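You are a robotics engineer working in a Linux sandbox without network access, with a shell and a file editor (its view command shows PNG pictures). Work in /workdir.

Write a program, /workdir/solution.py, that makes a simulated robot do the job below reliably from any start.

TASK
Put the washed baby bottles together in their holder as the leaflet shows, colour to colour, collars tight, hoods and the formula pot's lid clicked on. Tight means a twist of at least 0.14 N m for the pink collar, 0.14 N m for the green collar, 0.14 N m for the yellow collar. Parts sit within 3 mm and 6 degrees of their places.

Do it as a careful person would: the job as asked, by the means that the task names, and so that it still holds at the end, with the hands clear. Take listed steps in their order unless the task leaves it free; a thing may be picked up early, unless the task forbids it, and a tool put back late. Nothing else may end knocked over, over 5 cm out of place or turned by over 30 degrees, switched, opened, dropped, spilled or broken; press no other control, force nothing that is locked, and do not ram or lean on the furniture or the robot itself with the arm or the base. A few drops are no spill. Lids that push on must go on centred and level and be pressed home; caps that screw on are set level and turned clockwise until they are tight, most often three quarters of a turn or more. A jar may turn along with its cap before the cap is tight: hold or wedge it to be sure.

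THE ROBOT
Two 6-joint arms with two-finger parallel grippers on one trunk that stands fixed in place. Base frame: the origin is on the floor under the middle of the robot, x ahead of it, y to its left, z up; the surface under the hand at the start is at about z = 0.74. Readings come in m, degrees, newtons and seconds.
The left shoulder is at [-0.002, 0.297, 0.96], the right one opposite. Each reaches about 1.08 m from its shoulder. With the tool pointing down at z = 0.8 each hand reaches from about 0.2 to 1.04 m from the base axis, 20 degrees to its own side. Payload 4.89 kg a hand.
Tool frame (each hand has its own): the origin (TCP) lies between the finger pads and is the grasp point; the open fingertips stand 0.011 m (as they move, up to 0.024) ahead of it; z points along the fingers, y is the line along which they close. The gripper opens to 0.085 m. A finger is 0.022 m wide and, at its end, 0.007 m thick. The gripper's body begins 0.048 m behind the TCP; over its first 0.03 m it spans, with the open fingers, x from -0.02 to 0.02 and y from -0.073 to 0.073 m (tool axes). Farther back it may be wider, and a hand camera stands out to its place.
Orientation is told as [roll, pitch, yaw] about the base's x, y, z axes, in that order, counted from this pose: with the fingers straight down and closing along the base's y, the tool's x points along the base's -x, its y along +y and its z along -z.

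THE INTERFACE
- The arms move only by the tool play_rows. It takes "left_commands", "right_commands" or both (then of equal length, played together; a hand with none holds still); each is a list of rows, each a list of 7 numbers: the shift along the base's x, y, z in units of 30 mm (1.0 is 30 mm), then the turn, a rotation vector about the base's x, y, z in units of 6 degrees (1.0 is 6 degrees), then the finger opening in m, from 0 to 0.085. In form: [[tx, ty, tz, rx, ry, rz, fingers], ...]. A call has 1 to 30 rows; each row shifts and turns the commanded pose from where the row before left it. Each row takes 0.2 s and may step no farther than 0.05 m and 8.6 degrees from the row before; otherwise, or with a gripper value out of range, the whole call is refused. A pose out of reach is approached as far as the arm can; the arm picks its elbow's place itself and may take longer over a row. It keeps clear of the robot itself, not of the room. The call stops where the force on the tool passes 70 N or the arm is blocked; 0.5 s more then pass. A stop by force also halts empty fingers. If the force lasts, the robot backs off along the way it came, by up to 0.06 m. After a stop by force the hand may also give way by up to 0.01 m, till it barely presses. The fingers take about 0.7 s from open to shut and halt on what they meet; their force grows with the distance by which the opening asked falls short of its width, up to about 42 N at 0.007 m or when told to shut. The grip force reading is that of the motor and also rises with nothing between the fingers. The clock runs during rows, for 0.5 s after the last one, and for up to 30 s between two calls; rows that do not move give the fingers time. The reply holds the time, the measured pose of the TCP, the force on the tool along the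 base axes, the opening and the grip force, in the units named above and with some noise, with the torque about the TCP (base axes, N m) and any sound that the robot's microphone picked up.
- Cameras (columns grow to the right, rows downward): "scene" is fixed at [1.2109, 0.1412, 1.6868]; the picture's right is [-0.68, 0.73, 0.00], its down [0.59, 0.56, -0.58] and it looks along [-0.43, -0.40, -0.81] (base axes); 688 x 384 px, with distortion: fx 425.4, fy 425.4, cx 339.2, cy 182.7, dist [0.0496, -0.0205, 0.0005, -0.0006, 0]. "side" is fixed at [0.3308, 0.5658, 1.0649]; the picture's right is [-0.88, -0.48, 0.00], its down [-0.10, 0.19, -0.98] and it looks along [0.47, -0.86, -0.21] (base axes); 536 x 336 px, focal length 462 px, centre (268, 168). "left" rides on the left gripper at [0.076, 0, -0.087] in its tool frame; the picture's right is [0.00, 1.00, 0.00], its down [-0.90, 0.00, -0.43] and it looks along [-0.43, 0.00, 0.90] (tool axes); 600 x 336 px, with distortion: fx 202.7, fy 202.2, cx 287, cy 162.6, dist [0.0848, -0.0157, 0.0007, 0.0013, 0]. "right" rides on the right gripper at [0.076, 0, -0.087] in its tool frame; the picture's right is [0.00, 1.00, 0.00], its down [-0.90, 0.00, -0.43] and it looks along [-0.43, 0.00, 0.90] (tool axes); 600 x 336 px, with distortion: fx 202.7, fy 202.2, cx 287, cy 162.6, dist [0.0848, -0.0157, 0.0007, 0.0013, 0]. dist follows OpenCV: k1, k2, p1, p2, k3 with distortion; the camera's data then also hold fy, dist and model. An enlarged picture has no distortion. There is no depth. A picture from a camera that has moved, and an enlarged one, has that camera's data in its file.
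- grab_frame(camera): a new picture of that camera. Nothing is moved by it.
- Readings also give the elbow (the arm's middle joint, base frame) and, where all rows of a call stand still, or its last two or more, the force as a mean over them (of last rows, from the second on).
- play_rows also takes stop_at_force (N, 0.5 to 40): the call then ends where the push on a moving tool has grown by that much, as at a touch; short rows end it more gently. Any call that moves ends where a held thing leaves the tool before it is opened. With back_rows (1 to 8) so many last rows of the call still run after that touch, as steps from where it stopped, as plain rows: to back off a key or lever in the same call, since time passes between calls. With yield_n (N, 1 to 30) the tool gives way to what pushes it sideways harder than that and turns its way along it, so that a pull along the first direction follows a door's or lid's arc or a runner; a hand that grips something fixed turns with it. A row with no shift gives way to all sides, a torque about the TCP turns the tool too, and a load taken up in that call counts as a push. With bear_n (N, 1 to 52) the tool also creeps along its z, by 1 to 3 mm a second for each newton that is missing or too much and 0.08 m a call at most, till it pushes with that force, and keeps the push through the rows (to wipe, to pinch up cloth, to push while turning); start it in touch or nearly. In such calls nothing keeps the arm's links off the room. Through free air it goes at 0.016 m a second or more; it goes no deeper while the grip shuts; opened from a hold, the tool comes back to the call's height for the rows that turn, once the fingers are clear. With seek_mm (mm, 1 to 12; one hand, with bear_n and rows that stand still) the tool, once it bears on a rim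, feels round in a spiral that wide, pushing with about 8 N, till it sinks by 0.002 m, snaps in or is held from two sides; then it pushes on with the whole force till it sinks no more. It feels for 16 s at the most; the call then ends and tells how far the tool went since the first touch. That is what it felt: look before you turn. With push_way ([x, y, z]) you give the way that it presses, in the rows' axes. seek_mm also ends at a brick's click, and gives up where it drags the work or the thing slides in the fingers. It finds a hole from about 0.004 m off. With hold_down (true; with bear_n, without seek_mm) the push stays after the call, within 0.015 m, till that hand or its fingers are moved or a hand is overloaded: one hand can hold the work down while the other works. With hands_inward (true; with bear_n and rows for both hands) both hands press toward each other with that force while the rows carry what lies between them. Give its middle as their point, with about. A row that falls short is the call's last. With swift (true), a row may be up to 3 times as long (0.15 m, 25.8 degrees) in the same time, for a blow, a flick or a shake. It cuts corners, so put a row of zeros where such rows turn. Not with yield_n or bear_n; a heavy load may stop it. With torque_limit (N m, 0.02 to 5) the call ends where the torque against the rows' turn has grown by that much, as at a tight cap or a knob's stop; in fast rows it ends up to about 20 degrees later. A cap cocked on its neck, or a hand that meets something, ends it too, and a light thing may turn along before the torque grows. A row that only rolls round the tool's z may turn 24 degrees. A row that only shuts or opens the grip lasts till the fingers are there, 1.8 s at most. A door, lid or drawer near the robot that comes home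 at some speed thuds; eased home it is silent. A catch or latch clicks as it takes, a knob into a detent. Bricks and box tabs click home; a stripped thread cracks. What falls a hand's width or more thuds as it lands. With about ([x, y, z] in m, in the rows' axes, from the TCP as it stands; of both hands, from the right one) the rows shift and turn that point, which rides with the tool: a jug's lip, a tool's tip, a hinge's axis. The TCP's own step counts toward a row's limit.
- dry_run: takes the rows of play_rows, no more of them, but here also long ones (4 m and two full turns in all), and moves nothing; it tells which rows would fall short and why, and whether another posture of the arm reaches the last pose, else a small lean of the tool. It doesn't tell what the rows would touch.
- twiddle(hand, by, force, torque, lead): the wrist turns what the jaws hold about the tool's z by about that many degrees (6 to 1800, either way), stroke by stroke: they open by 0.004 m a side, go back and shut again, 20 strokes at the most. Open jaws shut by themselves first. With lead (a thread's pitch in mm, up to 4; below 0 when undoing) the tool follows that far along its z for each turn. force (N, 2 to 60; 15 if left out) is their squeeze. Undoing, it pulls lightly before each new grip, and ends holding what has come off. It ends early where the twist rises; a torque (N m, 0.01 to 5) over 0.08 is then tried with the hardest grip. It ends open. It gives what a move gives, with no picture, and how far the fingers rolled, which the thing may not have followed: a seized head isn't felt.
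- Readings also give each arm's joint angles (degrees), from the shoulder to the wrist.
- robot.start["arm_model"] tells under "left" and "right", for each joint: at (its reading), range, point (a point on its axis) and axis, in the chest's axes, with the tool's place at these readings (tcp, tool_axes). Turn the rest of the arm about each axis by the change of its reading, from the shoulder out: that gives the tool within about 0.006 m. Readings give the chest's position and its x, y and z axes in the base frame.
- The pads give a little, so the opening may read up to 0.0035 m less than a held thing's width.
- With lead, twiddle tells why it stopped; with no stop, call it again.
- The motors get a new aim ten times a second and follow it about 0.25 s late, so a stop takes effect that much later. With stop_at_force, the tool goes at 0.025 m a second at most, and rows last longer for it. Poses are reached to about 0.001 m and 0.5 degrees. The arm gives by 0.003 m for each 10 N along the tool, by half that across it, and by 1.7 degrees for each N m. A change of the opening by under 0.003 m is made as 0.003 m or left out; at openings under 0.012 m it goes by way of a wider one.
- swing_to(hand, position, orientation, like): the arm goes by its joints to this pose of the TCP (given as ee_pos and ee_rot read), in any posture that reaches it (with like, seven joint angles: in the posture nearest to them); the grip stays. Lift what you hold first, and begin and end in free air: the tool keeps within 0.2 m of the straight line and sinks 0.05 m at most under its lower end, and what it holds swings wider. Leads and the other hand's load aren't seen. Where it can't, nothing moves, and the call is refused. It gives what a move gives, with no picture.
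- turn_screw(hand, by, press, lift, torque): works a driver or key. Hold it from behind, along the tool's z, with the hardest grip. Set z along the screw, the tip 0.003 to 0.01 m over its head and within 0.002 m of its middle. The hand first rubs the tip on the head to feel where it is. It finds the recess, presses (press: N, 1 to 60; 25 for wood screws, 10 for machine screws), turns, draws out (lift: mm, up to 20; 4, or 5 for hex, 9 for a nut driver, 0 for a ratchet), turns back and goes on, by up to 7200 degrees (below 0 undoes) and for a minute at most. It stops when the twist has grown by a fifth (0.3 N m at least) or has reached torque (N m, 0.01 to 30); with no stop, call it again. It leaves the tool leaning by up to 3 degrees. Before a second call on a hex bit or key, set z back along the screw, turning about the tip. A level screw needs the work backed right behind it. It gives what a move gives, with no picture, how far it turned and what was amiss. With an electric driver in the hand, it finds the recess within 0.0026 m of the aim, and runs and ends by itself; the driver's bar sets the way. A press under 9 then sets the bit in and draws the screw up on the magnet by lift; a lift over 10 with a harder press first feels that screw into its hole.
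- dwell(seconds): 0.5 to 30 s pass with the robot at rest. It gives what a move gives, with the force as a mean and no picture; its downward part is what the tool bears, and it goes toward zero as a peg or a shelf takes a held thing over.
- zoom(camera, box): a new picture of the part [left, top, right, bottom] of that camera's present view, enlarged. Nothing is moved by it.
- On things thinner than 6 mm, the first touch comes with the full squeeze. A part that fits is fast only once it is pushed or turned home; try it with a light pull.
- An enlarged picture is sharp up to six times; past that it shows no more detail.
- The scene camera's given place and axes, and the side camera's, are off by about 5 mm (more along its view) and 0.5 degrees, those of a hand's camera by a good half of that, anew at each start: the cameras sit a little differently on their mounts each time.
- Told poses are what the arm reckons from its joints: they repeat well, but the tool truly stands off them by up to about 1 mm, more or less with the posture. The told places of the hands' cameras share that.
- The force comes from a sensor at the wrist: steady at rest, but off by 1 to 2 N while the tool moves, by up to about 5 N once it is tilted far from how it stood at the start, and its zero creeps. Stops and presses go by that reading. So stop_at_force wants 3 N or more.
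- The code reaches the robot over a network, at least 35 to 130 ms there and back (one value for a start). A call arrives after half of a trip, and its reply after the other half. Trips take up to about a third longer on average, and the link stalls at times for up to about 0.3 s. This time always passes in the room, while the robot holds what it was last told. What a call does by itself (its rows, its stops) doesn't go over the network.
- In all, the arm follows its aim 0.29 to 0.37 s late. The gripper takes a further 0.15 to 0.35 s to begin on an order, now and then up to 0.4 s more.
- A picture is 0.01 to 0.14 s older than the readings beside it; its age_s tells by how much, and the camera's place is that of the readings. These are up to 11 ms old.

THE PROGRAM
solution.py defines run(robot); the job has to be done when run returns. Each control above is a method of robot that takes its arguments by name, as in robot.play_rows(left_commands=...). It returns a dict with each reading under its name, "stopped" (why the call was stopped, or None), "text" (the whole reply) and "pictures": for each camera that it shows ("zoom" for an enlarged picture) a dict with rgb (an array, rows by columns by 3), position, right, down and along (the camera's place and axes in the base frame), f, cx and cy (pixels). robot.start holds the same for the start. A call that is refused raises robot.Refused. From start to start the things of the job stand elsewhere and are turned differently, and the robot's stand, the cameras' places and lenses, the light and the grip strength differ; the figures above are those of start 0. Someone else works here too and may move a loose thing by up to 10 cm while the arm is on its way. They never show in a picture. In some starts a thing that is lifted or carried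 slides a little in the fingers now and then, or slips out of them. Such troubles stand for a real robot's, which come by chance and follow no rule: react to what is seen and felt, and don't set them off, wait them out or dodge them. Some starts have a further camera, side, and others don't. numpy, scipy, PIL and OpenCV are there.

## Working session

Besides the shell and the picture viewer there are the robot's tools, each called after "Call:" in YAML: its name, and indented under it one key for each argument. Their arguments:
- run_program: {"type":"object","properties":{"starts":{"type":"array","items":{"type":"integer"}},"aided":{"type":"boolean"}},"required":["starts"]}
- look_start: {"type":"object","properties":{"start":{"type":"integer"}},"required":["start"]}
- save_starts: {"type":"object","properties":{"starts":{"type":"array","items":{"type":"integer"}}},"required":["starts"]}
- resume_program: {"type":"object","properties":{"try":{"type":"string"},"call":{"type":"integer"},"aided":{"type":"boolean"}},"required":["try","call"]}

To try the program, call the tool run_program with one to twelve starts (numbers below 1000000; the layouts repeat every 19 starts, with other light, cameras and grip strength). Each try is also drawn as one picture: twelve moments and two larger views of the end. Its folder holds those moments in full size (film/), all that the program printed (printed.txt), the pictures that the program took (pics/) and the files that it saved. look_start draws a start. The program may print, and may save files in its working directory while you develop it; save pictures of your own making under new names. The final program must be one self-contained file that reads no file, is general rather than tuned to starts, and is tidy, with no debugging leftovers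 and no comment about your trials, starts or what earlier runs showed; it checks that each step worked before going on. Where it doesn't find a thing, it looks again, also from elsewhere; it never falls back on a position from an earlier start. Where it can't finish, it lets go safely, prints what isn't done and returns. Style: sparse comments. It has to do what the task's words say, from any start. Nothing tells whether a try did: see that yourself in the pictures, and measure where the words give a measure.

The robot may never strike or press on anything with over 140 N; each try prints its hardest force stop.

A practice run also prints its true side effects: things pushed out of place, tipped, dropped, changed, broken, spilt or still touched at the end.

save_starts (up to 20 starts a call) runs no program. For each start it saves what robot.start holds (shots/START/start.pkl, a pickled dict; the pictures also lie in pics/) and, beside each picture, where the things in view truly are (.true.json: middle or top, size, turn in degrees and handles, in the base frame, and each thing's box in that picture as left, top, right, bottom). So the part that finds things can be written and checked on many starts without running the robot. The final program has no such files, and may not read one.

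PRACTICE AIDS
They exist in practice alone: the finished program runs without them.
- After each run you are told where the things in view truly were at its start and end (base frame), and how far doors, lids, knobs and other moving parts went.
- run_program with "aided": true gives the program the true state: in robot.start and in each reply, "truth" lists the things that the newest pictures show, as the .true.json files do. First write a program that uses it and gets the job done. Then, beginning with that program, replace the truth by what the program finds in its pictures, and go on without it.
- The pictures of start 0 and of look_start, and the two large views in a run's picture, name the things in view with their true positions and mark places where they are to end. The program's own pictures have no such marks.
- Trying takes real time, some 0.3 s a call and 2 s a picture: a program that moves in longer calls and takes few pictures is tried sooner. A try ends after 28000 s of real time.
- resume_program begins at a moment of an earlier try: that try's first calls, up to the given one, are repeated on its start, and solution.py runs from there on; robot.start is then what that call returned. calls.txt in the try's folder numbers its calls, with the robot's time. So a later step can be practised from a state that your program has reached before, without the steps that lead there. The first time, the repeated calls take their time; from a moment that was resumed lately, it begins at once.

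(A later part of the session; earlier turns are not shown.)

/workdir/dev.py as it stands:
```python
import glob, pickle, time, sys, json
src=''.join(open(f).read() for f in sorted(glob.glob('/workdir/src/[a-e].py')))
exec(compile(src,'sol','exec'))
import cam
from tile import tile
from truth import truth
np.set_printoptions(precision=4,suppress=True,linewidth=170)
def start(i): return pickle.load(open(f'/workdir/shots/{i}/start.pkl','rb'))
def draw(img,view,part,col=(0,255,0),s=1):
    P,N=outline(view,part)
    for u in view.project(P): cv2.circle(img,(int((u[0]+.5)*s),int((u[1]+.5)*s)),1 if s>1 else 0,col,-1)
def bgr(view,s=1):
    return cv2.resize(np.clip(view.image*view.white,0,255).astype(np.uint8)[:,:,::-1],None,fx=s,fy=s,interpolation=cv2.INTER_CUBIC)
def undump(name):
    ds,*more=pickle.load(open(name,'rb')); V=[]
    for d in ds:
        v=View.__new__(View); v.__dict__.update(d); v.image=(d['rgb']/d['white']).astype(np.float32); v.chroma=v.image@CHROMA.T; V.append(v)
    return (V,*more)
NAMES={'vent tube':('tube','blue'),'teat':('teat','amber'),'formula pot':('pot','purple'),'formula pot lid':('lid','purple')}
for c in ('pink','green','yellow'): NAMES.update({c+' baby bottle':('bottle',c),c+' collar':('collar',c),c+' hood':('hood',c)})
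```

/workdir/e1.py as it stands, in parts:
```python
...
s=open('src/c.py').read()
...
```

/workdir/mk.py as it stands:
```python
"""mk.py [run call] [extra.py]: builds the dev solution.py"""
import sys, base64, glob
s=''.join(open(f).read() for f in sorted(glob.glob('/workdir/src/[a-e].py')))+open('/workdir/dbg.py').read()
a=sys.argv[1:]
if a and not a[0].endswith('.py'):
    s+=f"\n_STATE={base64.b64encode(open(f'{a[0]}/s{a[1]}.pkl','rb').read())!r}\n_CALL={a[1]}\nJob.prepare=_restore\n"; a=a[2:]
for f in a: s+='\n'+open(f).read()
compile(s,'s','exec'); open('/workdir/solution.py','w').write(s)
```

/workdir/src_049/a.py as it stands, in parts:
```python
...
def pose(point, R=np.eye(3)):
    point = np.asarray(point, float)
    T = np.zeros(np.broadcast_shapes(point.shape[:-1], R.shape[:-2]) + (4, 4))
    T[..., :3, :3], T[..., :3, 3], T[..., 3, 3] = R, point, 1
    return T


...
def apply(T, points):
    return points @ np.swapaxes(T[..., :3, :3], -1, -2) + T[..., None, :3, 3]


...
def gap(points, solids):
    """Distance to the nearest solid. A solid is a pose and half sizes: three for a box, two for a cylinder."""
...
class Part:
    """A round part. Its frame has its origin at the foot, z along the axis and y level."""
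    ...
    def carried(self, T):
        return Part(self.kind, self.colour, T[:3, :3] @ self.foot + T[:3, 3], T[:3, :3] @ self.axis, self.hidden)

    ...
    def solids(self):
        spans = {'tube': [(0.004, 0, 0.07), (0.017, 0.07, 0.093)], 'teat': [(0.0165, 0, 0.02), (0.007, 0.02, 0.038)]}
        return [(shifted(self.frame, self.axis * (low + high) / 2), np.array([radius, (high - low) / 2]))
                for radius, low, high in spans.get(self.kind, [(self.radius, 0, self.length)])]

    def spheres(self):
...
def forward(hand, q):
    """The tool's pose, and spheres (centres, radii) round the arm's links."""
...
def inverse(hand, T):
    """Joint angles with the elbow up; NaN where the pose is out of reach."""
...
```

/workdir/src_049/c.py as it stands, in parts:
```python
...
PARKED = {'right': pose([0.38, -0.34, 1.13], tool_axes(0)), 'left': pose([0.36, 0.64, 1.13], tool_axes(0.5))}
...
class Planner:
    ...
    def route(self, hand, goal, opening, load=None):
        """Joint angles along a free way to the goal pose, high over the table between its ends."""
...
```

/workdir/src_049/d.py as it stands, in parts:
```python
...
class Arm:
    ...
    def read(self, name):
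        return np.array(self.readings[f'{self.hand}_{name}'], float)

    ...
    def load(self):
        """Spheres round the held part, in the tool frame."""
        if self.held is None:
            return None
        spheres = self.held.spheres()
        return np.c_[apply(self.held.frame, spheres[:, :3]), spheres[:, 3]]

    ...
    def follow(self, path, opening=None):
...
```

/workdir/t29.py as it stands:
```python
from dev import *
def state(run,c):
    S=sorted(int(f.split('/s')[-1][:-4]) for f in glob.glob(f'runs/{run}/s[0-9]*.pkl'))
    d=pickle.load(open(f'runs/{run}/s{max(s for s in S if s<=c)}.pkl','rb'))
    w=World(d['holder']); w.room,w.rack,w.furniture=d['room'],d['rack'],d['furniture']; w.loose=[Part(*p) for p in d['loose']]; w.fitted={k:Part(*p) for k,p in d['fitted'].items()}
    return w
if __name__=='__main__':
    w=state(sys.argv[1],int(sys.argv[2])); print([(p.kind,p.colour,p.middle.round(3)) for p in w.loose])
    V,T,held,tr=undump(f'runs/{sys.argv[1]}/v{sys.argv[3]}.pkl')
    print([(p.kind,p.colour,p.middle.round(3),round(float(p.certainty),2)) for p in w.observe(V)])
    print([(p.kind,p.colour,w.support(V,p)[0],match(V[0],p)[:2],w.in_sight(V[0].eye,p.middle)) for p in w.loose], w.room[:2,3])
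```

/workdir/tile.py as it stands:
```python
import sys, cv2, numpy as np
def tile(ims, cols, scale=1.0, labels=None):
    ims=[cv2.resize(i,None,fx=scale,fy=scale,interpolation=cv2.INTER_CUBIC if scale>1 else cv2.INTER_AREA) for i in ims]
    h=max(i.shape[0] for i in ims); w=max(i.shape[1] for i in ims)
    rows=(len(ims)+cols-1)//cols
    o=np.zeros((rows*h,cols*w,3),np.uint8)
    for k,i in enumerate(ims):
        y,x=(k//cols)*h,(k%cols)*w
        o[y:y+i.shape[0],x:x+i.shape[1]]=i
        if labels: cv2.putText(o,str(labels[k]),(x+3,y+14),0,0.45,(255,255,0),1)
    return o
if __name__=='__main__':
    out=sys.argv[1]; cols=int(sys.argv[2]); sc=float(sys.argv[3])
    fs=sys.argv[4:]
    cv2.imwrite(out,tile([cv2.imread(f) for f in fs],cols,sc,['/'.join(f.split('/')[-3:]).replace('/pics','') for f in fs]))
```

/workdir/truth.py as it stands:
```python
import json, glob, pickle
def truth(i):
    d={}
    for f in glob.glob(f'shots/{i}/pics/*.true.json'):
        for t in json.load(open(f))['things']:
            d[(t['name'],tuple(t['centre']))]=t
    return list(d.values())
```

```bash
cd /workdir && grep -n "purple\|lid" -A0 runs/051_start127/log.txt | cut -c1-200 | head -30; echo; awk '/take right pot/{f=1} f' runs/051_start127/log.txt | cut -c1-230
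```

```text
172:626/v68 take right pot purple [0.985 -0.463 0.771] 0.5389 err [0.6, 1.5, -0.0] tilt 0/0 open 0.07 slant -20 False 
--
177:641/v70 take right pot purple [0.581 -0.160 0.771] 0.8514 err [0.1, 1.1, 0.0] tilt 0/0 open 0.07 slant 0 True 
--
182:660/v72 take right lid purple [0.684 -0.493 0.747] 0.8917 T? open 0.074 slant -25 False 
--
187:674/v74 take right lid purple [0.581 -0.159 0.747] 0.9253 T? open 0.074 slant 0 True 
--
196:702/v75   tap -0.007436 lid
197:703/v75 TROUBLE purple ('lid',) the part has come off
--
199:709/v77   confirm lid 0.28 [-1.23 2.97] T?
--
201:712/v78 take right lid purple [0.844 -0.341 0.747] 0.9546 T? open 0.074 slant -145 False 
--
205:727/v80 take right lid purple [0.579 -0.160 0.768] 0.8837 T? open 0.074 slant -45 False 
--
210:744/v83 take right lid purple [0.580 -0.159 0.747] 0.9531 T? open 0.074 slant 0 True 

626/v68 take right pot purple [0.985 -0.463 0.771] 0.5389 err [0.6, 1.5, -0.0] tilt 0/0 open 0.07 slant -20 False 
631/v68   width 0.0497 40.9
634/v69   in hand 0.9091 0.8758 [0.964 -0.740 0.713] prior err [-1.4, 1.9, 0.5] tilt 0/1 fit err [-0.5, 1.2, 1.2] tilt 0/1
636/v69   set down [0.580 -0.160 0.771] 0.0008406
640/v70   way up 1 err [0.1, 1.1, 0.0] tilt 0/0
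641/v70 take right pot purple [0.581 -0.160 0.771] 0.8514 err [0.1, 1.1, 0.0] tilt 0/0 open 0.07 slant 0 True 
646/v70   width 0.05 40.7
649/v71   track 0.956 [0.090 0.356]
649/v71   in hand 0.7377 0.9237 [-0.038 0.112 -2.09] prior err [0.7, 2.3, 1.0] tilt 0/1 fit err [0.6, 2.4, -1.1] tilt 0/1
655/v71   lowered -0.001283 [-0.200 0.100 1.2]
660/v72 take right lid purple [0.684 -0.493 0.747] 0.8917 T? open 0.074 slant -25 False 
664/v72   width 0.0554 41
667/v73   in hand 0.9481 0.9986 [0.493 -0.589 3.04] prior T? fit T?
669/v73   set down [0.580 -0.160 0.746] 0.002667
673/v74   way up 1 T?
674/v74 take right lid purple [0.581 -0.159 0.747] 0.9253 T? open 0.074 slant 0 True 
679/v74   width 0.0551 40.7
682/v75   track 0.9899 [-0.038 -0.404]
682/v75   in hand 0 0.6929 [0.000 0.000 0.000] prior T? fit T?
688/v75   lowered 0.004171 [-0.300 0.200 1.6]
690/v75   hop 0.003871 [-9.1 0.174] [-1 0.400 6.3]
694/v75   pressed 0.003071 12 
695/v75   pressed 0.002771 18 
696/v75   pressed 0.002671 23 
702/v75   tap -0.007436 lid
703/v75 TROUBLE purple ('lid',) the part has come off
709/v77   track 0.9952 [0.263 0.199]
709/v77   confirm lid 0.28 [-1.23 2.97] T?
711/v78   way up -1 T?
712/v78 take right lid purple [0.844 -0.341 0.747] 0.9546 T? open 0.074 slant -145 False 
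717/v78   width 0.0547 40.6
720/v79   in hand 0.6364 0.9258 [1.09 -1.07 0.375] prior T? fit T?
722/v79   set down [0.580 -0.160 0.767] 0.002301
727/v80 take right lid purple [0.579 -0.160 0.768] 0.8837 T? open 0.074 slant -45 False 
732/v80   width 0.0551 40.2
735/v81   in hand 0.8101 0.9798 [0.324 -1.17 1.09] prior T? fit T?
737/v81   set down [0.580 -0.160 0.746] 0.002143
741/v82   way up 1 T?
744/v83 take right lid purple [0.580 -0.159 0.747] 0.9531 T? open 0.074 slant 0 True 
749/v83   width 0.0554 40.3
752/v84   track 0.8392 [0.637 0.035]
752/v84   in hand 0.9022 0.9876 [0.278 0.263 -0.361] prior T? fit T?
758/v84   lowered 0.0002096 [-0.400 0.600 1.2]
759/v84    ! None heard: snap
759/v84   pressed -0.00109 12 heard: snap
```

```bash
cd /workdir && for f in runs/0{2[5-9],3,4,5}*_start*/log.txt; do awk -v f=$f '/take .* lid/{s=1; line=line " |TAKE sl " $(NF-1)} s&&/lowered/{line=line " L" int($3*10000)/10} s&&/hop/{line=line " h"} s&&/seek/{line=line " S"} s&&/pressed/{line=line " P" $4 ($5!=""?"c":"")} s&&/tap/{line=line " T" int($3*10000)/10} s&&/TROUBLE/{line=line " X"} END{if(line) print f, line}' $f; done 2>/dev/null | cut -c6-200 | sed 's/\/log.txt//'
```

```text
027_start1  |TAKE sl open L6.3 S Pheard:c
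028_start1  |TAKE sl 5 L8.2 S P P X |TAKE sl 0 L7.6 S P P L-2.3 S P P X |TAKE sl 0 L7.9 S P P L-2.2 S P P X |TAKE sl 0 L7.3 S P P X |TAKE sl 0 L8.3 S L8.8 S L9.3 S X |TAKE sl 0 L8 S P P L
028_start4  |TAKE sl -35 |TAKE sl 0 L8 S P P X |TAKE sl 0 L7.2 S P P L-1.4 S P P X |TAKE sl 0 L8.5 S P P L-2.3 S P P X |TAKE sl 0 L8 S P P L-2.1 S P P X |TAKE sl 0 L7 S L7.3 S L7.7 S X |T
029_start1  |TAKE sl -5 L0.8 S Pheard:c
029_start13  |TAKE sl -25 |TAKE sl 0 L4.6 S Pheard:c
029_start4  |TAKE sl 35 |TAKE sl 0 L1.2 S Pheard:c
029_start5  |TAKE sl -25 |TAKE sl 0 L5.7 S Pheard:c
029_start6  |TAKE sl -10 L6.3 S Pheard:c
029_start9  |TAKE sl 0 L-0.3 S P X X X X X
030_start0  |TAKE sl 40 |TAKE sl 0 L6.2 S P12c
030_start10  |TAKE sl 0 L7 S P12c
030_start11  |TAKE sl -35 |TAKE sl 0 L5.9 S P12c
030_start12  |TAKE sl 0 L5.9 S P12c
030_start16  |TAKE sl -5 L0.5 P12 P18c
030_start17  |TAKE sl 0 L1.2 P12 P18c
030_start18  |TAKE sl 40 |TAKE sl 0 L6.4 S P12c
030_start2  |TAKE sl 0 L7.2 S P12c
030_start3  |TAKE sl -10 L8.1 S P12 P18c
030_start7  |TAKE sl 35 |TAKE sl 0 L5.8 S P12c
030_start8  |TAKE sl -30 |TAKE sl 0 L6.4 S P12c
031_start0  |TAKE sl 45 |TAKE sl 0 L7.4 S P12c
031_start10  |TAKE sl 0 L7.1 S P12c
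031_start11  |TAKE sl 35 |TAKE sl 0 L5 S P12 P18c
031_start12  |TAKE sl 0 L4.7 S P12c
031_start15  |TAKE sl 0 L7.4 S P12c
031_start2  |TAKE sl 0 L7.7 S P12c
031_start3  |TAKE sl -10 L2 P12c
031_start7  |TAKE sl 40 |TAKE sl 0 L6.9 S P12c
032_start10  |TAKE sl 0 L0.9 P12c
033_start0  |TAKE sl 45 |TAKE sl 0 L0.6 P12c
033_start10  |TAKE sl 0 L0.5 P12 P18c
033_start20  |TAKE sl 5 L0.9 P12c
033_start23  |TAKE sl 35 |TAKE sl 0 L0.6 P12c
033_start24  |TAKE sl -25 |TAKE sl 0 L5.9 P12 P18c
033_start25  |TAKE sl 5 L5.3 P12 P18c
033_start28  |TAKE sl 0 L4.9 P12c
033_start3  |TAKE sl 10 L7.2 P12c
033_start32  |TAKE sl 25 |TAKE sl 0 L7.8 h P12c
033_start33  |TAKE sl 0 L7.1 h P12c
033_start35  |TAKE sl -5 L4.8 h P12c
033_start7  |TAKE sl 40 |TAKE sl 0 L6.3 P12c
034_start7  |TAKE sl 35 |TAKE sl 0 L-0.3 P12c
036_start0  |TAKE sl -145 X X
037_start20  |TAKE sl -135
037_start28  |TAKE sl -135 X
037_start7  |TAKE sl -140
038_start104  |TAKE sl 0 L0.3 P12 P18c
038_start111  |TAKE sl 5 L7 h P12 P18c
040_start104  |TAKE sl 0 L6.8 P12 P18c
051_start127  |TAKE sl -25 |TAKE sl 0 L4.1 h P12 P18 P23 T-7.4 X |TAKE sl -145 |TAKE sl -45 |TAKE sl 0 L0.2 P12c
051_start135  |TAKE sl 0 L8.2 P12 P18c
```

```bash
cd /workdir && cat > t70.py <<'EOF'
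from dev import *
ims=[]
for run,v in [('051_start127',74),('051_start127',75),('051_start127',84),('051_start127',76)]:
    V,T,held,tr=undump(f'runs/{run}/v{v}.pkl')
    im=bgr(V[0],1)
    if held:
        p=Part(*held).carried(T); draw(im,V[0],p)
    ims.append(im); print(T[:3,3],T[:3,2],held)
ims+= [cv2.imread('runs/049_start127/pics/751_right.png'),cv2.imread('runs/049_start127/pics/742_right.png')]
cv2.imwrite('/tmp/a.png',np.vstack([np.hstack(ims[i:i+2]) for i in (0,2,4)]))
EOF
python t70.py
```

```text
[ 0.5803 -0.1603  0.8221] [-0.001   0.0022 -1.    ] None
[ 0.7551 -0.2728  0.8899] [-0.0011 -0.0013 -1.    ] ('lid', 'purple', array([0.    , 0.    , 0.0223]), array([ 0.,  0., -1.]))
[ 0.7552 -0.2733  0.8897] [ 0.0022  0.0027 -1.    ] ('lid', 'purple', array([0.    , 0.    , 0.0223]), array([ 0.,  0., -1.]))
[ 0.7799 -0.1624  0.9874] [ 0.0027 -0.0028 -1.    ] None
```

View /tmp/a.png

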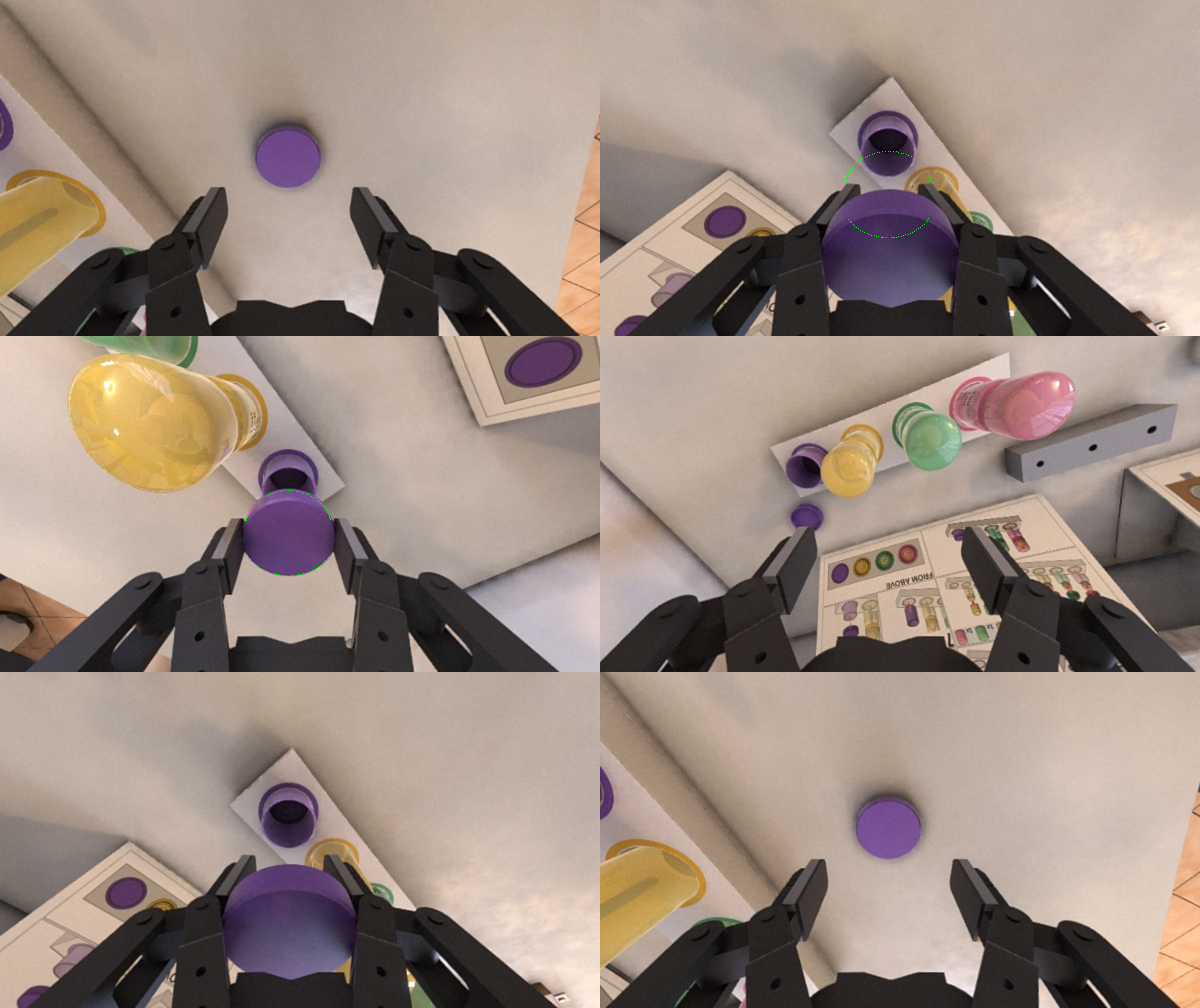

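```bash
cd /workdir && ls runs/051_start127/s*.pkl | sed 's/.*\/s//' | sort -n | tail -n 6; sed -n 668,690p runs/051_start127/calls.txt | awk '{printf "%s:%s:%s ", $1,$2,substr($4,1,4)}'; cat > x7.py <<'EOF'
def run(robot):
    print(robot.start['text'][:900])
    r=robot.grab_frame(camera='right')
    r=robot.dwell(seconds=0.5)
    print(r['right_gripper_width'], r['right_grasp_force'], r['right_ee_pos'])
EOF
python mk.py x7.py
```

```text
638.pkl
657.pkl
671.pkl
709.pkl
724.pkl
739.pkl
668:1233.5:play 669:1235.3:play 670:1236.5:play 671:1238.4:play 672:1241.2:play 673:1241.2:grab 674:1242.5:play 675:1245.8:play 676:1246.8:play 677:1247.9:play 678:1249.2:play 679:1251.2:play 680:1252.7:play 681:1256.0:play 682:1256.1:grab 683:1257.2:play 684:1258.3:play 685:1259.4:play 686:1260.5:play 687:1261.8:play 688:1265.7:play 689:1267.5:play 690:1268.8:play 
```

Call:
resume_program:
  try: "051_start127"
  call: 680
  aided: true

```text
start 127: the program ran to its end; ended at 1254 s after 2 calls; force stops 0; side effects: feed lid is still touched; picture: runs/052_start127/film.png
truly, at the start (base frame, m): pink baby bottle middle [0.665, -0.226, 0.795], turned 89.0 degrees; vent tube middle [0.854, -0.132, 0.751], turned 51.0 degrees; teat middle [0.628, 0.083, 0.759], turned 164.0 degrees; green baby bottle middle [0.447, 0.122, 0.795], turned 100.0 degrees; vent tube middle [0.652, -0.024, 0.751], turned 173.0 degrees; teat middle [0.542, -0.487, 0.759], turned 151.0 degrees; yellow baby bottle middle [0.869, -0.236, 0.795], turned 175.0 degrees; vent tube middle [0.751, 0.161, 0.751], turned 34.0 degrees; teat middle [0.54, -0.42, 0.759], turned 67.0 degrees; formula pot middle [0.984, -0.464, 0.771], turned -109.0 degrees; pink collar middle [0.575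, 0.157, 0.75], turned -172.0 degrees; pink hood middle [0.557, -0.227, 0.763], turned 104.0 degrees; green collar middle [0.705, -0.396, 0.75], turned 142.0 degrees; green hood middle [0.669, -0.107, 0.763], turned -158.0 degrees; yellow collar middle [0.862, -0.366, 0.75], turned 128.0 degrees; yellow hood middle [0.656, 0.215, 0.763], turned 0.0 degrees
truly, at the end (base frame, m): pink baby bottle middle [0.757, -0.034, 0.801], turned -50.0 degrees; vent tube middle [0.755, -0.194, 0.822], turned 98.0 degrees; teat middle [0.757, -0.033, 0.878], turned -2.0 degrees; green baby bottle middle [0.755, -0.114, 0.801], turned -81.0 degrees; vent tube middle [0.757, -0.034, 0.822], turned 9.0 degrees; teat middle [0.755, -0.194, 0.878], turned 41.0 degrees; yellow baby bottle middle [0.755, -0.194, 0.801], turned 33.0 degrees; vent tube middle [0.756, -0.114, 0.822], turned -23.0 degrees; teat middle [0.756, -0.114, 0.878], turned -21.0 degrees; formula pot middle [0.754, -0.275, 0.777], turned -99.0 degrees; pink collar middle [0.757, -0.034, 0.855], turned 84.0 degrees; pink hood middle [0.757, -0.034, 0.88], turned 112.0 degrees; green collar middle [0.755, -0.114, 0.855], turned 61.0 degrees; green hood middle [0.755, -0.114, 0.88], turned -138.0 degrees; yellow collar middle [0.755, -0.194, 0.855], turned 146.0 degrees; yellow hood middle [0.755, -0.194, 0.88], turned -30.0 degrees
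time: 1252.7
left_ee_pos: [0.3599, 0.6392, 1.1297]
left_ee_rot: [0.0, 0.0, 28.6]
left_force: [0.8, -0.1, -0.5]
left_ft_torque: [0.0, 0.09, 0.02]
left_gripper_width: 0.0853
left_grasp_force: 0.1
left_joint angles: [-57.3, -20.0, 0.0, 108.2, 88.2, 90.0, -28.8]
left_elbow: [-0.012, 0.294, 1.3589]
right_ee_pos: [0.5807, -0.1599, 0.7928]
right_ee_rot: [0.2, -0.1, 70.2]
right_force: [0.4, -0.6, 0.0]
right_ft_torque: [0.11, 0.06, 0.0]
right_gripper_width: 0.0551
right_grasp_force: 40.0
right_joint angles: [13.2, 29.4, 0.0, 109.4, 138.7, 89.8, -57.1]
right_elbow: [0.262, -0.3659, 1.33]
right joints allow a turn about the tool's z of: [230.0, -110.0]
chest position: [0.0, -0.0002, 0.9601]
chest axes: [[1.0, 0.0, 0.0], [0.0, 1.0, 0.0], [0.0, 0.0, 1.0]]
0.0551 40.8 [0.5808, -0.1599, 0.7926]
```

```bash
cd /workdir && cat > t71.py <<'EOF'
from t29 import *
w=state('051_start127',671)
q0=np.radians([13.2,29.4,109.4,138.7,89.8,-57.1]); ql=inverse('left',PARKED['left'])
V,T,held,tr=undump('runs/051_start127/v75.pkl')
lid=Part(*held); s=lid.spheres(); load=np.c_[apply(lid.frame,s[:,:3]),s[:,3]]
w.loose=[]
P=Planner(w,lambda h:q0 if h=='right' else ql)
path=P.route('right',T,0.0551,load)
for q in path: print(np.degrees(q).round(1),forward('right',q)[0][:3,3])
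hood=w.fitted['hood','yellow']; print(hood.foot, list(w.fitted))
for a,b in zip(path[:-1],path[1:]):
    for q in np.linspace(a,b,12):
        F=forward('right',q)[0]; print(F[:3,3], (gap(apply(F,load[:,:3]),hood.solids())-load[:,3]).min().round(4))
EOF
python t71.py
```

```text
[ 13.2  29.4 109.4 138.7  89.8 -57.1] [ 0.5807 -0.1594  0.7931]
[ 13.2  24.3 107.6 131.8  89.8 -57.1] [ 0.5807 -0.1594  0.8431]
[  1.2  25.3  89.2 114.4  90.1 -48.8] [ 0.6951 -0.2726  0.9399]
[  1.1  35.5  80.8 116.3  90.1 -48.9] [ 0.7551 -0.2728  0.8899]
[ 0.7542 -0.1922  0.857 ] [('bottle', 'pink'), ('bottle', 'green'), ('bottle', 'yellow'), ('tube', 'pink'), ('tube', 'green'), ('tube', 'yellow'), ('teat', 'pink'), ('teat', 'green'), ('teat', 'yellow'), ('collar', 'pink'), ('collar', 'green'), ('collar', 'yellow'), ('hood', 'pink'), ('hood', 'green'), ('hood', 'yellow'), ('pot', 'purple')]
[ 0.5807 -0.1594  0.7931] 0.1475
[ 0.5809 -0.1593  0.7976] 0.1451
[ 0.5811 -0.1593  0.8022] 0.1428
[ 0.5812 -0.1593  0.8067] 0.1406
[ 0.5813 -0.1592  0.8112] 0.1385
[ 0.5813 -0.1592  0.8157] 0.1366
[ 0.5813 -0.1592  0.8203] 0.1349
[ 0.5813 -0.1592  0.8248] 0.1333
[ 0.5812 -0.1593  0.8294] 0.1319
[ 0.5811 -0.1593  0.834 ] 0.1307
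[ 0.5809 -0.1593  0.8386] 0.1296
[ 0.5807 -0.1594  0.8431] 0.1287
[ 0.5807 -0.1594  0.8431] 0.1287
[ 0.5931 -0.1678  0.8511] 0.114
[ 0.6052 -0.1766  0.8592] 0.1003
[ 0.6169 -0.1859  0.8675] 0.0879
[ 0.6282 -0.1955  0.876 ] 0.0755
[ 0.6391 -0.2055  0.8847] 0.0647
[ 0.6496 -0.2159  0.8935] 0.0558
[ 0.6596 -0.2266  0.9025] 0.0494
[ 0.6692 -0.2376  0.9116] 0.0461
[ 0.6783 -0.249   0.9209] 0.0444
[ 0.687  -0.2606  0.9303] 0.0459
[ 0.6951 -0.2726  0.9399] 0.0521
[ 0.6951 -0.2726  0.9399] 0.0521
[ 0.7008 -0.2726  0.9358] 0.0478
[ 0.7065 -0.2726  0.9317] 0.0439
[ 0.7122 -0.2726  0.9274] 0.0406
[ 0.7177 -0.2726  0.923 ] 0.038
[ 0.7233 -0.2726  0.9186] 0.0361
[ 0.7287 -0.2726  0.914 ] 0.0349
[ 0.7341 -0.2727  0.9094] 0.0329
[ 0.7395 -0.2727  0.9047] 0.0313
[ 0.7447 -0.2727  0.8998] 0.0302
[ 0.75   -0.2728  0.8949] 0.0294
[ 0.7551 -0.2728  0.8899] 0.0292
```

```bash
cd /workdir && cat > x7.py <<'EOF'
def run(robot):
    arm=Arm(robot,dict(robot.start),'right'); arm.opening=0.0
    path=np.radians([[13.2,29.4,109.4,138.7,89.8,-57.1],[13.2,24.3,107.6,131.8,89.8,-57.1],[1.2,25.3,89.2,114.4,90.1,-48.8],[1.1,35.5,80.8,116.3,90.1,-48.9]])
    for a,b in zip(path[:-1],path[1:]):
        Q=np.linspace(a,b,3)
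        for c,d in zip(Q[:-1],Q[1:]):
            arm.follow([c,d]); print(arm.pose[:3,3].round(3),arm.read('gripper_width'),arm.read('grasp_force'),arm.read('force'))
            robot.grab_frame(camera='right')
EOF
python mk.py x7.py
```

```text
(no output)
```

Call:
resume_program:
  try: "051_start127"
  call: 680
  aided: true

```text
start 127: the program ran to its end; ended at 1262 s after 12 calls; force stops 0; side effects: feed lid is still touched; picture: runs/053_start127/film.png
truly, at the start (base frame, m): pink baby bottle middle [0.665, -0.226, 0.795], turned 89.0 degrees; vent tube middle [0.854, -0.132, 0.751], turned 51.0 degrees; teat middle [0.628, 0.083, 0.759], turned 164.0 degrees; green baby bottle middle [0.447, 0.122, 0.795], turned 100.0 degrees; vent tube middle [0.652, -0.024, 0.751], turned 173.0 degrees; teat middle [0.542, -0.487, 0.759], turned 151.0 degrees; yellow baby bottle middle [0.869, -0.236, 0.795], turned 175.0 degrees; vent tube middle [0.751, 0.161, 0.751], turned 34.0 degrees; teat middle [0.54, -0.42, 0.759], turned 67.0 degrees; formula pot middle [0.984, -0.464, 0.771], turned -109.0 degrees; pink collar middle [0.575, 0.157, 0.75], turned -172.0 degrees; pink hood middle [0.557, -0.227, 0.763], turned 104.0 degrees; green collar middle [0.705, -0.396, 0.75], turned 142.0 degrees; green hood middle [0.669, -0.107, 0.763], turned -158.0 degrees; yellow collar middle [0.862, -0.366, 0.75], turned 128.0 degrees; yellow hood middle [0.656, 0.215, 0.763], turned 0.0 degrees
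truly, at the end (base frame, m): pink baby bottle middle [0.757, -0.034, 0.801], turned -50.0 degrees; green baby bottle middle [0.755, -0.114, 0.801], turned -81.0 degrees; yellow baby bottle middle [0.755, -0.194, 0.801], turned 33.0 degrees; formula pot middle [0.754, -0.275, 0.777], turned -99.0 degrees; pink collar middle [0.757, -0.034, 0.855], turned 84.0 degrees; pink hood middle [0.757, -0.034, 0.88], turned 112.0 degrees; green collar middle [0.755, -0.114, 0.855], turned 61.0 degrees; green hood middle [0.755, -0.114, 0.88], turned -138.0 degrees; yellow collar middle [0.755, -0.194, 0.855], turned 146.0 degrees; yellow hood middle [0.755, -0.194, 0.88], turned -30.0 degrees; formula pot lid middle [0.755, -0.275, 0.875], turned 23.0 degrees; bottle holder middle [0.755, -0.155, 0.756], turned -91.0 degrees; baby bottle leaflet middle [1.031, -0.155, 0.873], turned -90.0 degrees; vent stand middle [0.862, 0.095, 0.762], turned -90.0 degrees
[ 0.581 -0.158  0.818] 0.0551 40.5 [-0.3  0.1 -0.5]
[ 0.58  -0.159  0.843] 0.0551 39.7 [ 0.4 -0.6 -0.4]
[ 0.644 -0.212  0.889] 0.0551 41.0 [ 0.4 -0.1 -0.9]
[ 0.695 -0.273  0.94 ] 0.0551 40.2 [-0.1 -0.6 -0.4]
[ 0.726 -0.273  0.916] 0.0551 40.4 [-0.1  0.2 -0.1]
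[ 0.756 -0.273  0.89 ] 0.0551 40.0 [ 0.5 -0.6 -0.2]
```

```bash
cd /workdir && cat > x7.py <<'EOF'
def run(robot):
    print(robot.start['text'][:1300].split('right_ee_pos')[1])
    r=robot.grab_frame(camera='right')
    r=robot.grab_frame(camera='scene')
    r=robot.dwell(seconds=0.5)
    print(r['right_gripper_width'], r['right_grasp_force'], r['right_ee_pos'])
EOF
python mk.py x7.py; cat t36.py | head -30
```

```text
from dev import *
ims=[]
for a in sys.argv[1:]:
    run,k=a.split(':'); V,T,held,tr=undump(f'runs/{run}/v{k}.pkl'); im=bgr(V[0]).copy(); cv2.putText(im,a,(5,15),0,0.5,(0,0,255),1); ims.append(im)
while len(ims)%2: ims.append(0*ims[0])
cv2.imwrite('v/a.png',np.vstack([np.hstack(ims[i:i+2]) for i in range(0,len(ims),2)]))
```

Call:
resume_program:
  try: "051_start127"
  call: 681
  aided: true

```text
start 127: the program ran to its end; ended at 1257 s after 3 calls; force stops 0; side effects: feed lid is still touched; picture: runs/054_start127/film.png
truly, at the start (base frame, m): pink baby bottle middle [0.665, -0.226, 0.795], turned 89.0 degrees; vent tube middle [0.854, -0.132, 0.751], turned 51.0 degrees; teat middle [0.628, 0.083, 0.759], turned 164.0 degrees; green baby bottle middle [0.447, 0.122, 0.795], turned 100.0 degrees; vent tube middle [0.652, -0.024, 0.751], turned 173.0 degrees; teat middle [0.542, -0.487, 0.759], turned 151.0 degrees; yellow baby bottle middle [0.869, -0.236, 0.795], turned 175.0 degrees; vent tube middle [0.751, 0.161, 0.751], turned 34.0 degrees; teat middle [0.54, -0.42, 0.759], turned 67.0 degrees; formula pot middle [0.984, -0.464, 0.771], turned -109.0 degrees; pink collar middle [0.575, 0.157, 0.75], turned -172.0 degrees; pink hood middle [0.557, -0.227, 0.763], turned 104.0 degrees; green collar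 middle [0.705, -0.396, 0.75], turned 142.0 degrees; green hood middle [0.669, -0.107, 0.763], turned -158.0 degrees; yellow collar middle [0.862, -0.366, 0.75], turned 128.0 degrees; yellow hood middle [0.656, 0.215, 0.763], turned 0.0 degrees
truly, at the end (base frame, m): pink baby bottle middle [0.757, -0.034, 0.801], turned -50.0 degrees; green baby bottle middle [0.755, -0.114, 0.801], turned -81.0 degrees; yellow baby bottle middle [0.755, -0.194, 0.801], turned 33.0 degrees; formula pot middle [0.754, -0.275, 0.777], turned -99.0 degrees; pink collar middle [0.757, -0.034, 0.855], turned 84.0 degrees; pink hood middle [0.757, -0.034, 0.88], turned 112.0 degrees; green collar middle [0.755, -0.114, 0.855], turned 61.0 degrees; green hood middle [0.755, -0.114, 0.88], turned -138.0 degrees; yellow collar middle [0.755, -0.194, 0.855], turned 146.0 degrees; yellow hood middle [0.755, -0.194, 0.88], turned -30.0 degrees; formula pot lid middle [0.754, -0.275, 0.875], turned 23.0 degrees; bottle holder middle [0.755, -0.155, 0.756], turned -91.0 degrees; baby bottle leaflet middle [1.031, -0.155, 0.873], turned -90.0 degrees; vent stand middle [0.862, 0.095, 0.762], turned -90.0 degrees
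: [0.755, -0.2727, 0.8899]
right_ee_rot: [-0.3, 0.4, 50.0]
right_force: [0.4, -0.6, -0.3]
right_mean force: [0.83, -0.36, -0.24]
right_ft_torque: [0.12, 0.07, 0.03]
right_gripper_width: 0.0551
right_grasp_force: 40.7
right_joint angles: [1.2, 35.5, 0.0, 80.9, 116.3, 90.4, -48.8]
right_elbow: [0.3071, -0.4081, 1.3059]
right joints allow a turn about the tool's z of: [220.0, -120.0]
chest position: [0.0001, -0.0002, 0.9601]
chest axes: [[1.0, 0.0, -0.0001], [0.0, 1.0, 0.0], [0.0001, 0.0, 1.0]]
0.0551 40.7 [0.755, -0.2728, 0.8898]
```

```bash
cd /workdir && ls runs/054_start127/pics runs/053_start127/pics; python tile.py /tmp/a.png 2 1 runs/054_start127/pics/*right.png $(ls runs/053_start127/pics/*right.png | tail -n 1) $(ls runs/051_start127/pics/*right.png | tail -n 10 | head -n 1); python - <<'EOF'
import pickle
ds,T,held,tr=pickle.load(open('/workdir/runs/051_start127/v75.pkl','rb'))
tr=tr['things'] if isinstance(tr,dict) else tr
print([ (t['name'],t['centre'],t['tilt']) for t in tr])
EOF
```

```text
runs/053_start127/pics:
743_right.json
743_right.png
745_right.json
745_right.png
747_right.json
747_right.png
749_right.json
749_right.png
751_right.json
751_right.png
753_right.json
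753_right.png

runs/054_start127/pics:
743_right.json
743_right.png
744_scene.json
744_scene.png
[('pink baby bottle', [0.757, -0.034, 0.801], 0), ('vent tube', [0.755, -0.194, 0.822], 0), ('teat', [0.757, -0.033, 0.878], 0), ('green baby bottle', [0.755, -0.114, 0.801], 0), ('vent tube', [0.757, -0.034, 0.822], 0), ('teat', [0.755, -0.194, 0.878], 0), ('yellow baby bottle', [0.755, -0.194, 0.801], 0), ('vent tube', [0.756, -0.114, 0.822], 0), ('teat', [0.756, -0.114, 0.878], 0), ('formula pot', [0.754, -0.275, 0.777], 0), ('pink collar', [0.757, -0.034, 0.855], 0), ('pink hood', [0.757, -0.034, 0.88], 0), ('green collar', [0.755, -0.114, 0.855], 0), ('green hood', [0.755, -0.114, 0.88], 0), ('yellow collar', [0.755, -0.194, 0.855], 0), ('yellow hood', [0.755, -0.194, 0.88], 0)]
```

View /tmp/a.png

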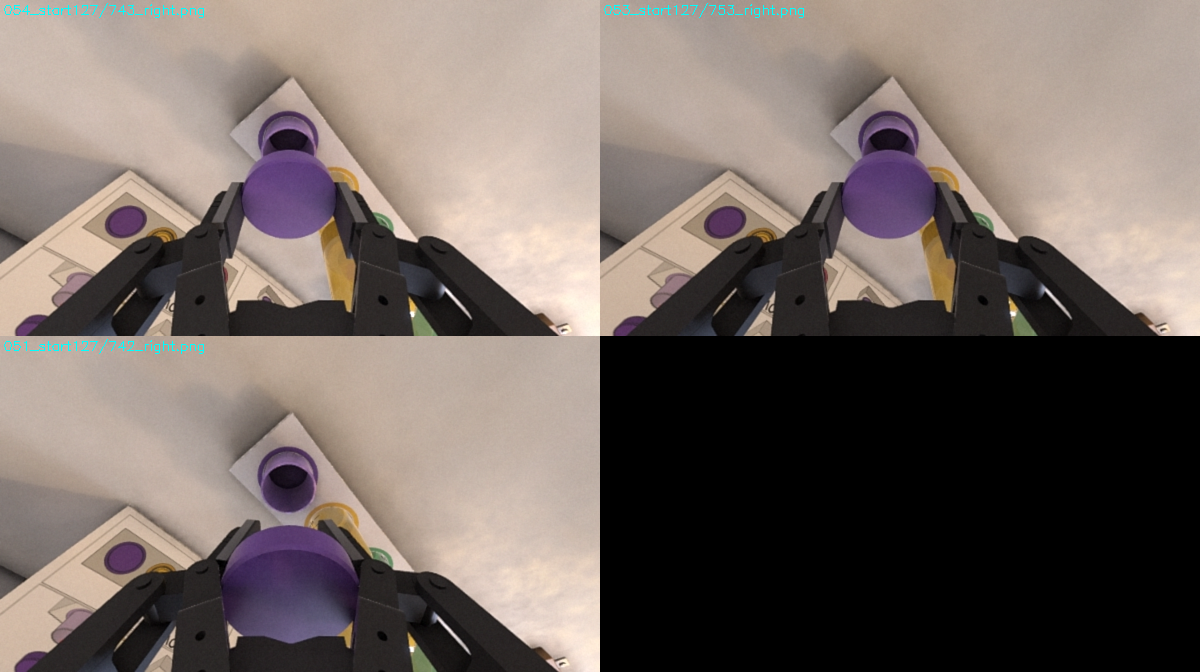

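```bash
cd /workdir && cat > t72.py <<'EOF'
import glob,collections,numpy as np
D=collections.defaultdict(list)
for f in sorted(glob.glob('runs/0[3-5]*/log.txt')):
    kind=None
    for l in open(f):
        w=l.split()
        if len(w)>3 and w[1]=='take': kind=(w[3],'True' in w)
        if 'in hand' in l and kind: D[kind].append((float(w[3]),float(w[4]),f.split('/')[1],w[0]))
for k,v in sorted(D.items()):
    v.sort(); print(k,len(v),'share',np.percentile([x[0] for x in v],[5,25,50]).round(2),'fill',np.percentile([x[1] for x in v],[0,5,50]).round(2),[(round(x[0],2),round(x[1],2),x[2],x[3]) for x in v[:3]])
EOF
python t72.py; grep -h -B3 "slipped" runs/0[3-5]*/log.txt | grep "!" | cut -c1-200 | head -20
```

```text
('bottle', False) 20 share [0.71 0.82 0.86] fill [0.92 0.93 0.96] [(0.54, 0.94, '030_start11', '48/v14'), (0.71, 0.95, '033_start28', '32/v11'), (0.74, 0.95, '038_start104', '32/v11')]
('bottle', True) 108 share [0.35 0.59 0.72] fill [0.85 0.88 0.95] [(0.26, 0.92, '033_start35', '64/v15'), (0.27, 0.96, '030_start10', '30/v11'), (0.29, 0.91, '031_start15', '50/v13')]
('collar', False) 42 share [0.45 0.61 0.89] fill [0.5  0.52 0.82] [(0.37, 0.67, '037_start28', '47/v13'), (0.41, 0.94, '037_start7', '32/v11'), (0.45, 0.5, '037_start20', '158/v37')]
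('collar', True) 114 share [0.43 0.54 0.68] fill [0.57 0.68 0.8 ] [(0.34, 0.57, '033_start0', '352/v42'), (0.34, 0.68, '033_start10', '410/v49'), (0.36, 0.77, '031_start15', '316/v52')]
('hood', False) 11 share [0.64 0.76 0.94] fill [0.92 0.92 0.94] [(0.64, 0.93, '040_start104', '621/v9'), (0.65, 0.98, '036_start0', '288/v14'), (0.69, 0.95, '036_start0', '305/v17')]
('hood', True) 107 share [0.34 0.48 0.61] fill [0.82 0.83 0.93] [(0.25, 0.87, '030_start16', '508/v55'), (0.3, 0.83, '030_start16', '555/v62'), (0.31, 0.85, '030_start16', '549/v61')]
('lid', False) 21 share [0.56 0.76 0.87] fill [0.72 0.75 0.97] [(0.48, 0.72, '037_start28', '67/v18'), (0.56, 0.75, '037_start20', '66/v18'), (0.57, 0.84, '037_start7', '69/v18')]
('lid', True) 39 share [0.43 0.63 0.75] fill [0.69 0.96 0.98] [(0.0, 0.69, '051_start127', '682/v75'), (0.4, 0.97, '033_start35', '650/v71'), (0.43, 0.96, '030_start11', '593/v93')]
('pot', False) 23 share [0.52 0.68 0.81] fill [0.83 0.87 0.93] [(0.49, 0.96, '033_start20', '586/v59'), (0.52, 0.96, '031_start15', '698/v83'), (0.57, 0.92, '037_start20', '121/v30')]
('pot', True) 38 share [0.33 0.51 0.64] fill [0.55 0.74 0.93] [(0.28, 0.89, '031_start0', '537/v58'), (0.3, 0.79, '033_start23', '641/v57'), (0.34, 0.89, '033_start0', '563/v54')]
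('teat', False) 10 share [0.37 0.54 0.6 ] fill [0.75 0.76 0.8 ] [(0.28, 0.78, '030_start17', '236/v39'), (0.47, 0.75, '031_start15', '229/v37'), (0.53, 0.78, '033_start33', '242/v37')]
('teat', True) 121 share [0.27 0.41 0.48] fill [0.47 0.77 0.83] [(0.0, 0.47, '030_start15', '303/v33'), (0.19, 0.6, '030_start2', '275/v51'), (0.23, 0.8, '030_start0', '320/v52')]
('tube', False) 49 share [0.77 0.86 0.89] fill [0.49 0.73 0.87] [(0.7, 0.87, '033_start35', '178/v32'), (0.74, 0.84, '038_start111', '185/v34'), (0.76, 0.49, '033_start7', '232/v41')]
('tube', True) 106 share [0.68 0.77 0.82] fill [0.67 0.7  0.81] [(0.42, 0.73, '031_start15', '104/v20'), (0.55, 0.89, '033_start7', '253/v44'), (0.56, 0.88, '030_start11', '168/v32')]
202/v31    ! stopped in row 17 (right hand): the held thing left the tool; the commanded pose is now the measured one heard: thud
427/v67    ! stopped in row 17 (right hand): the held thing left the tool; the commanded pose is now the measured one
31/v10    ! stopped in row 16 (right hand): the held thing left the tool; the commanded pose is now the measured one heard: thud
135/v24    ! stopped in row 1 (right hand): the held thing left the tool; the commanded pose is now the measured one
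530/v56    ! stopped in row 10 (right hand): the held thing left the tool; the commanded pose is now the measured one heard: thud
248/v43    ! stopped in row 7 (right hand): the held thing left the tool; the commanded pose is now the measured one heard: thud
210/v32    ! stopped in row 1 (right hand): the held thing left the tool; the commanded pose is now the measured one
258/v39    ! stopped in row 5 (right hand): the held thing left the tool; the commanded pose is now the measured one
96/v18    ! stopped in row 5 (right hand): the held thing left the tool; the commanded pose is now the measured one
328/v51    ! stopped in row 9 (right hand): the held thing left the tool; the commanded pose is now the measured one heard: thud
293/v48    ! stopped in row 13 (right hand): the held thing left the tool; the commanded pose is now the measured one heard: thud
627/v64    ! stopped in row 8 (right hand): the held thing left the tool; the commanded pose is now the measured one
214/v33    ! stopped in row 19 (right hand): the held thing left the tool; the commanded pose is now the measured one heard: thud
299/v48    ! stopped in row 14 (right hand): the held thing left the tool; the commanded pose is now the measured one heard: thud
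636/v71    ! stopped in row 4 (right hand): the held thing left the tool; the commanded pose is now the measured one
652/v74    ! stopped in row 6 (right hand): the held thing left the tool; the commanded pose is now the measured one
150/v28    ! stopped in row 3 (left hand): the held thing left the tool; the commanded pose is now the measured one
167/v31    ! stopped in row 3 (left hand): the held thing left the tool; the commanded pose is now the measured one
568/v55    ! stopped in row 17 (right hand): the held thing left the tool; the commanded pose is now the measured one heard: thud
48/v13    ! stopped in row 4 (right hand): the held thing left the tool; the commanded pose is now the measured one
```

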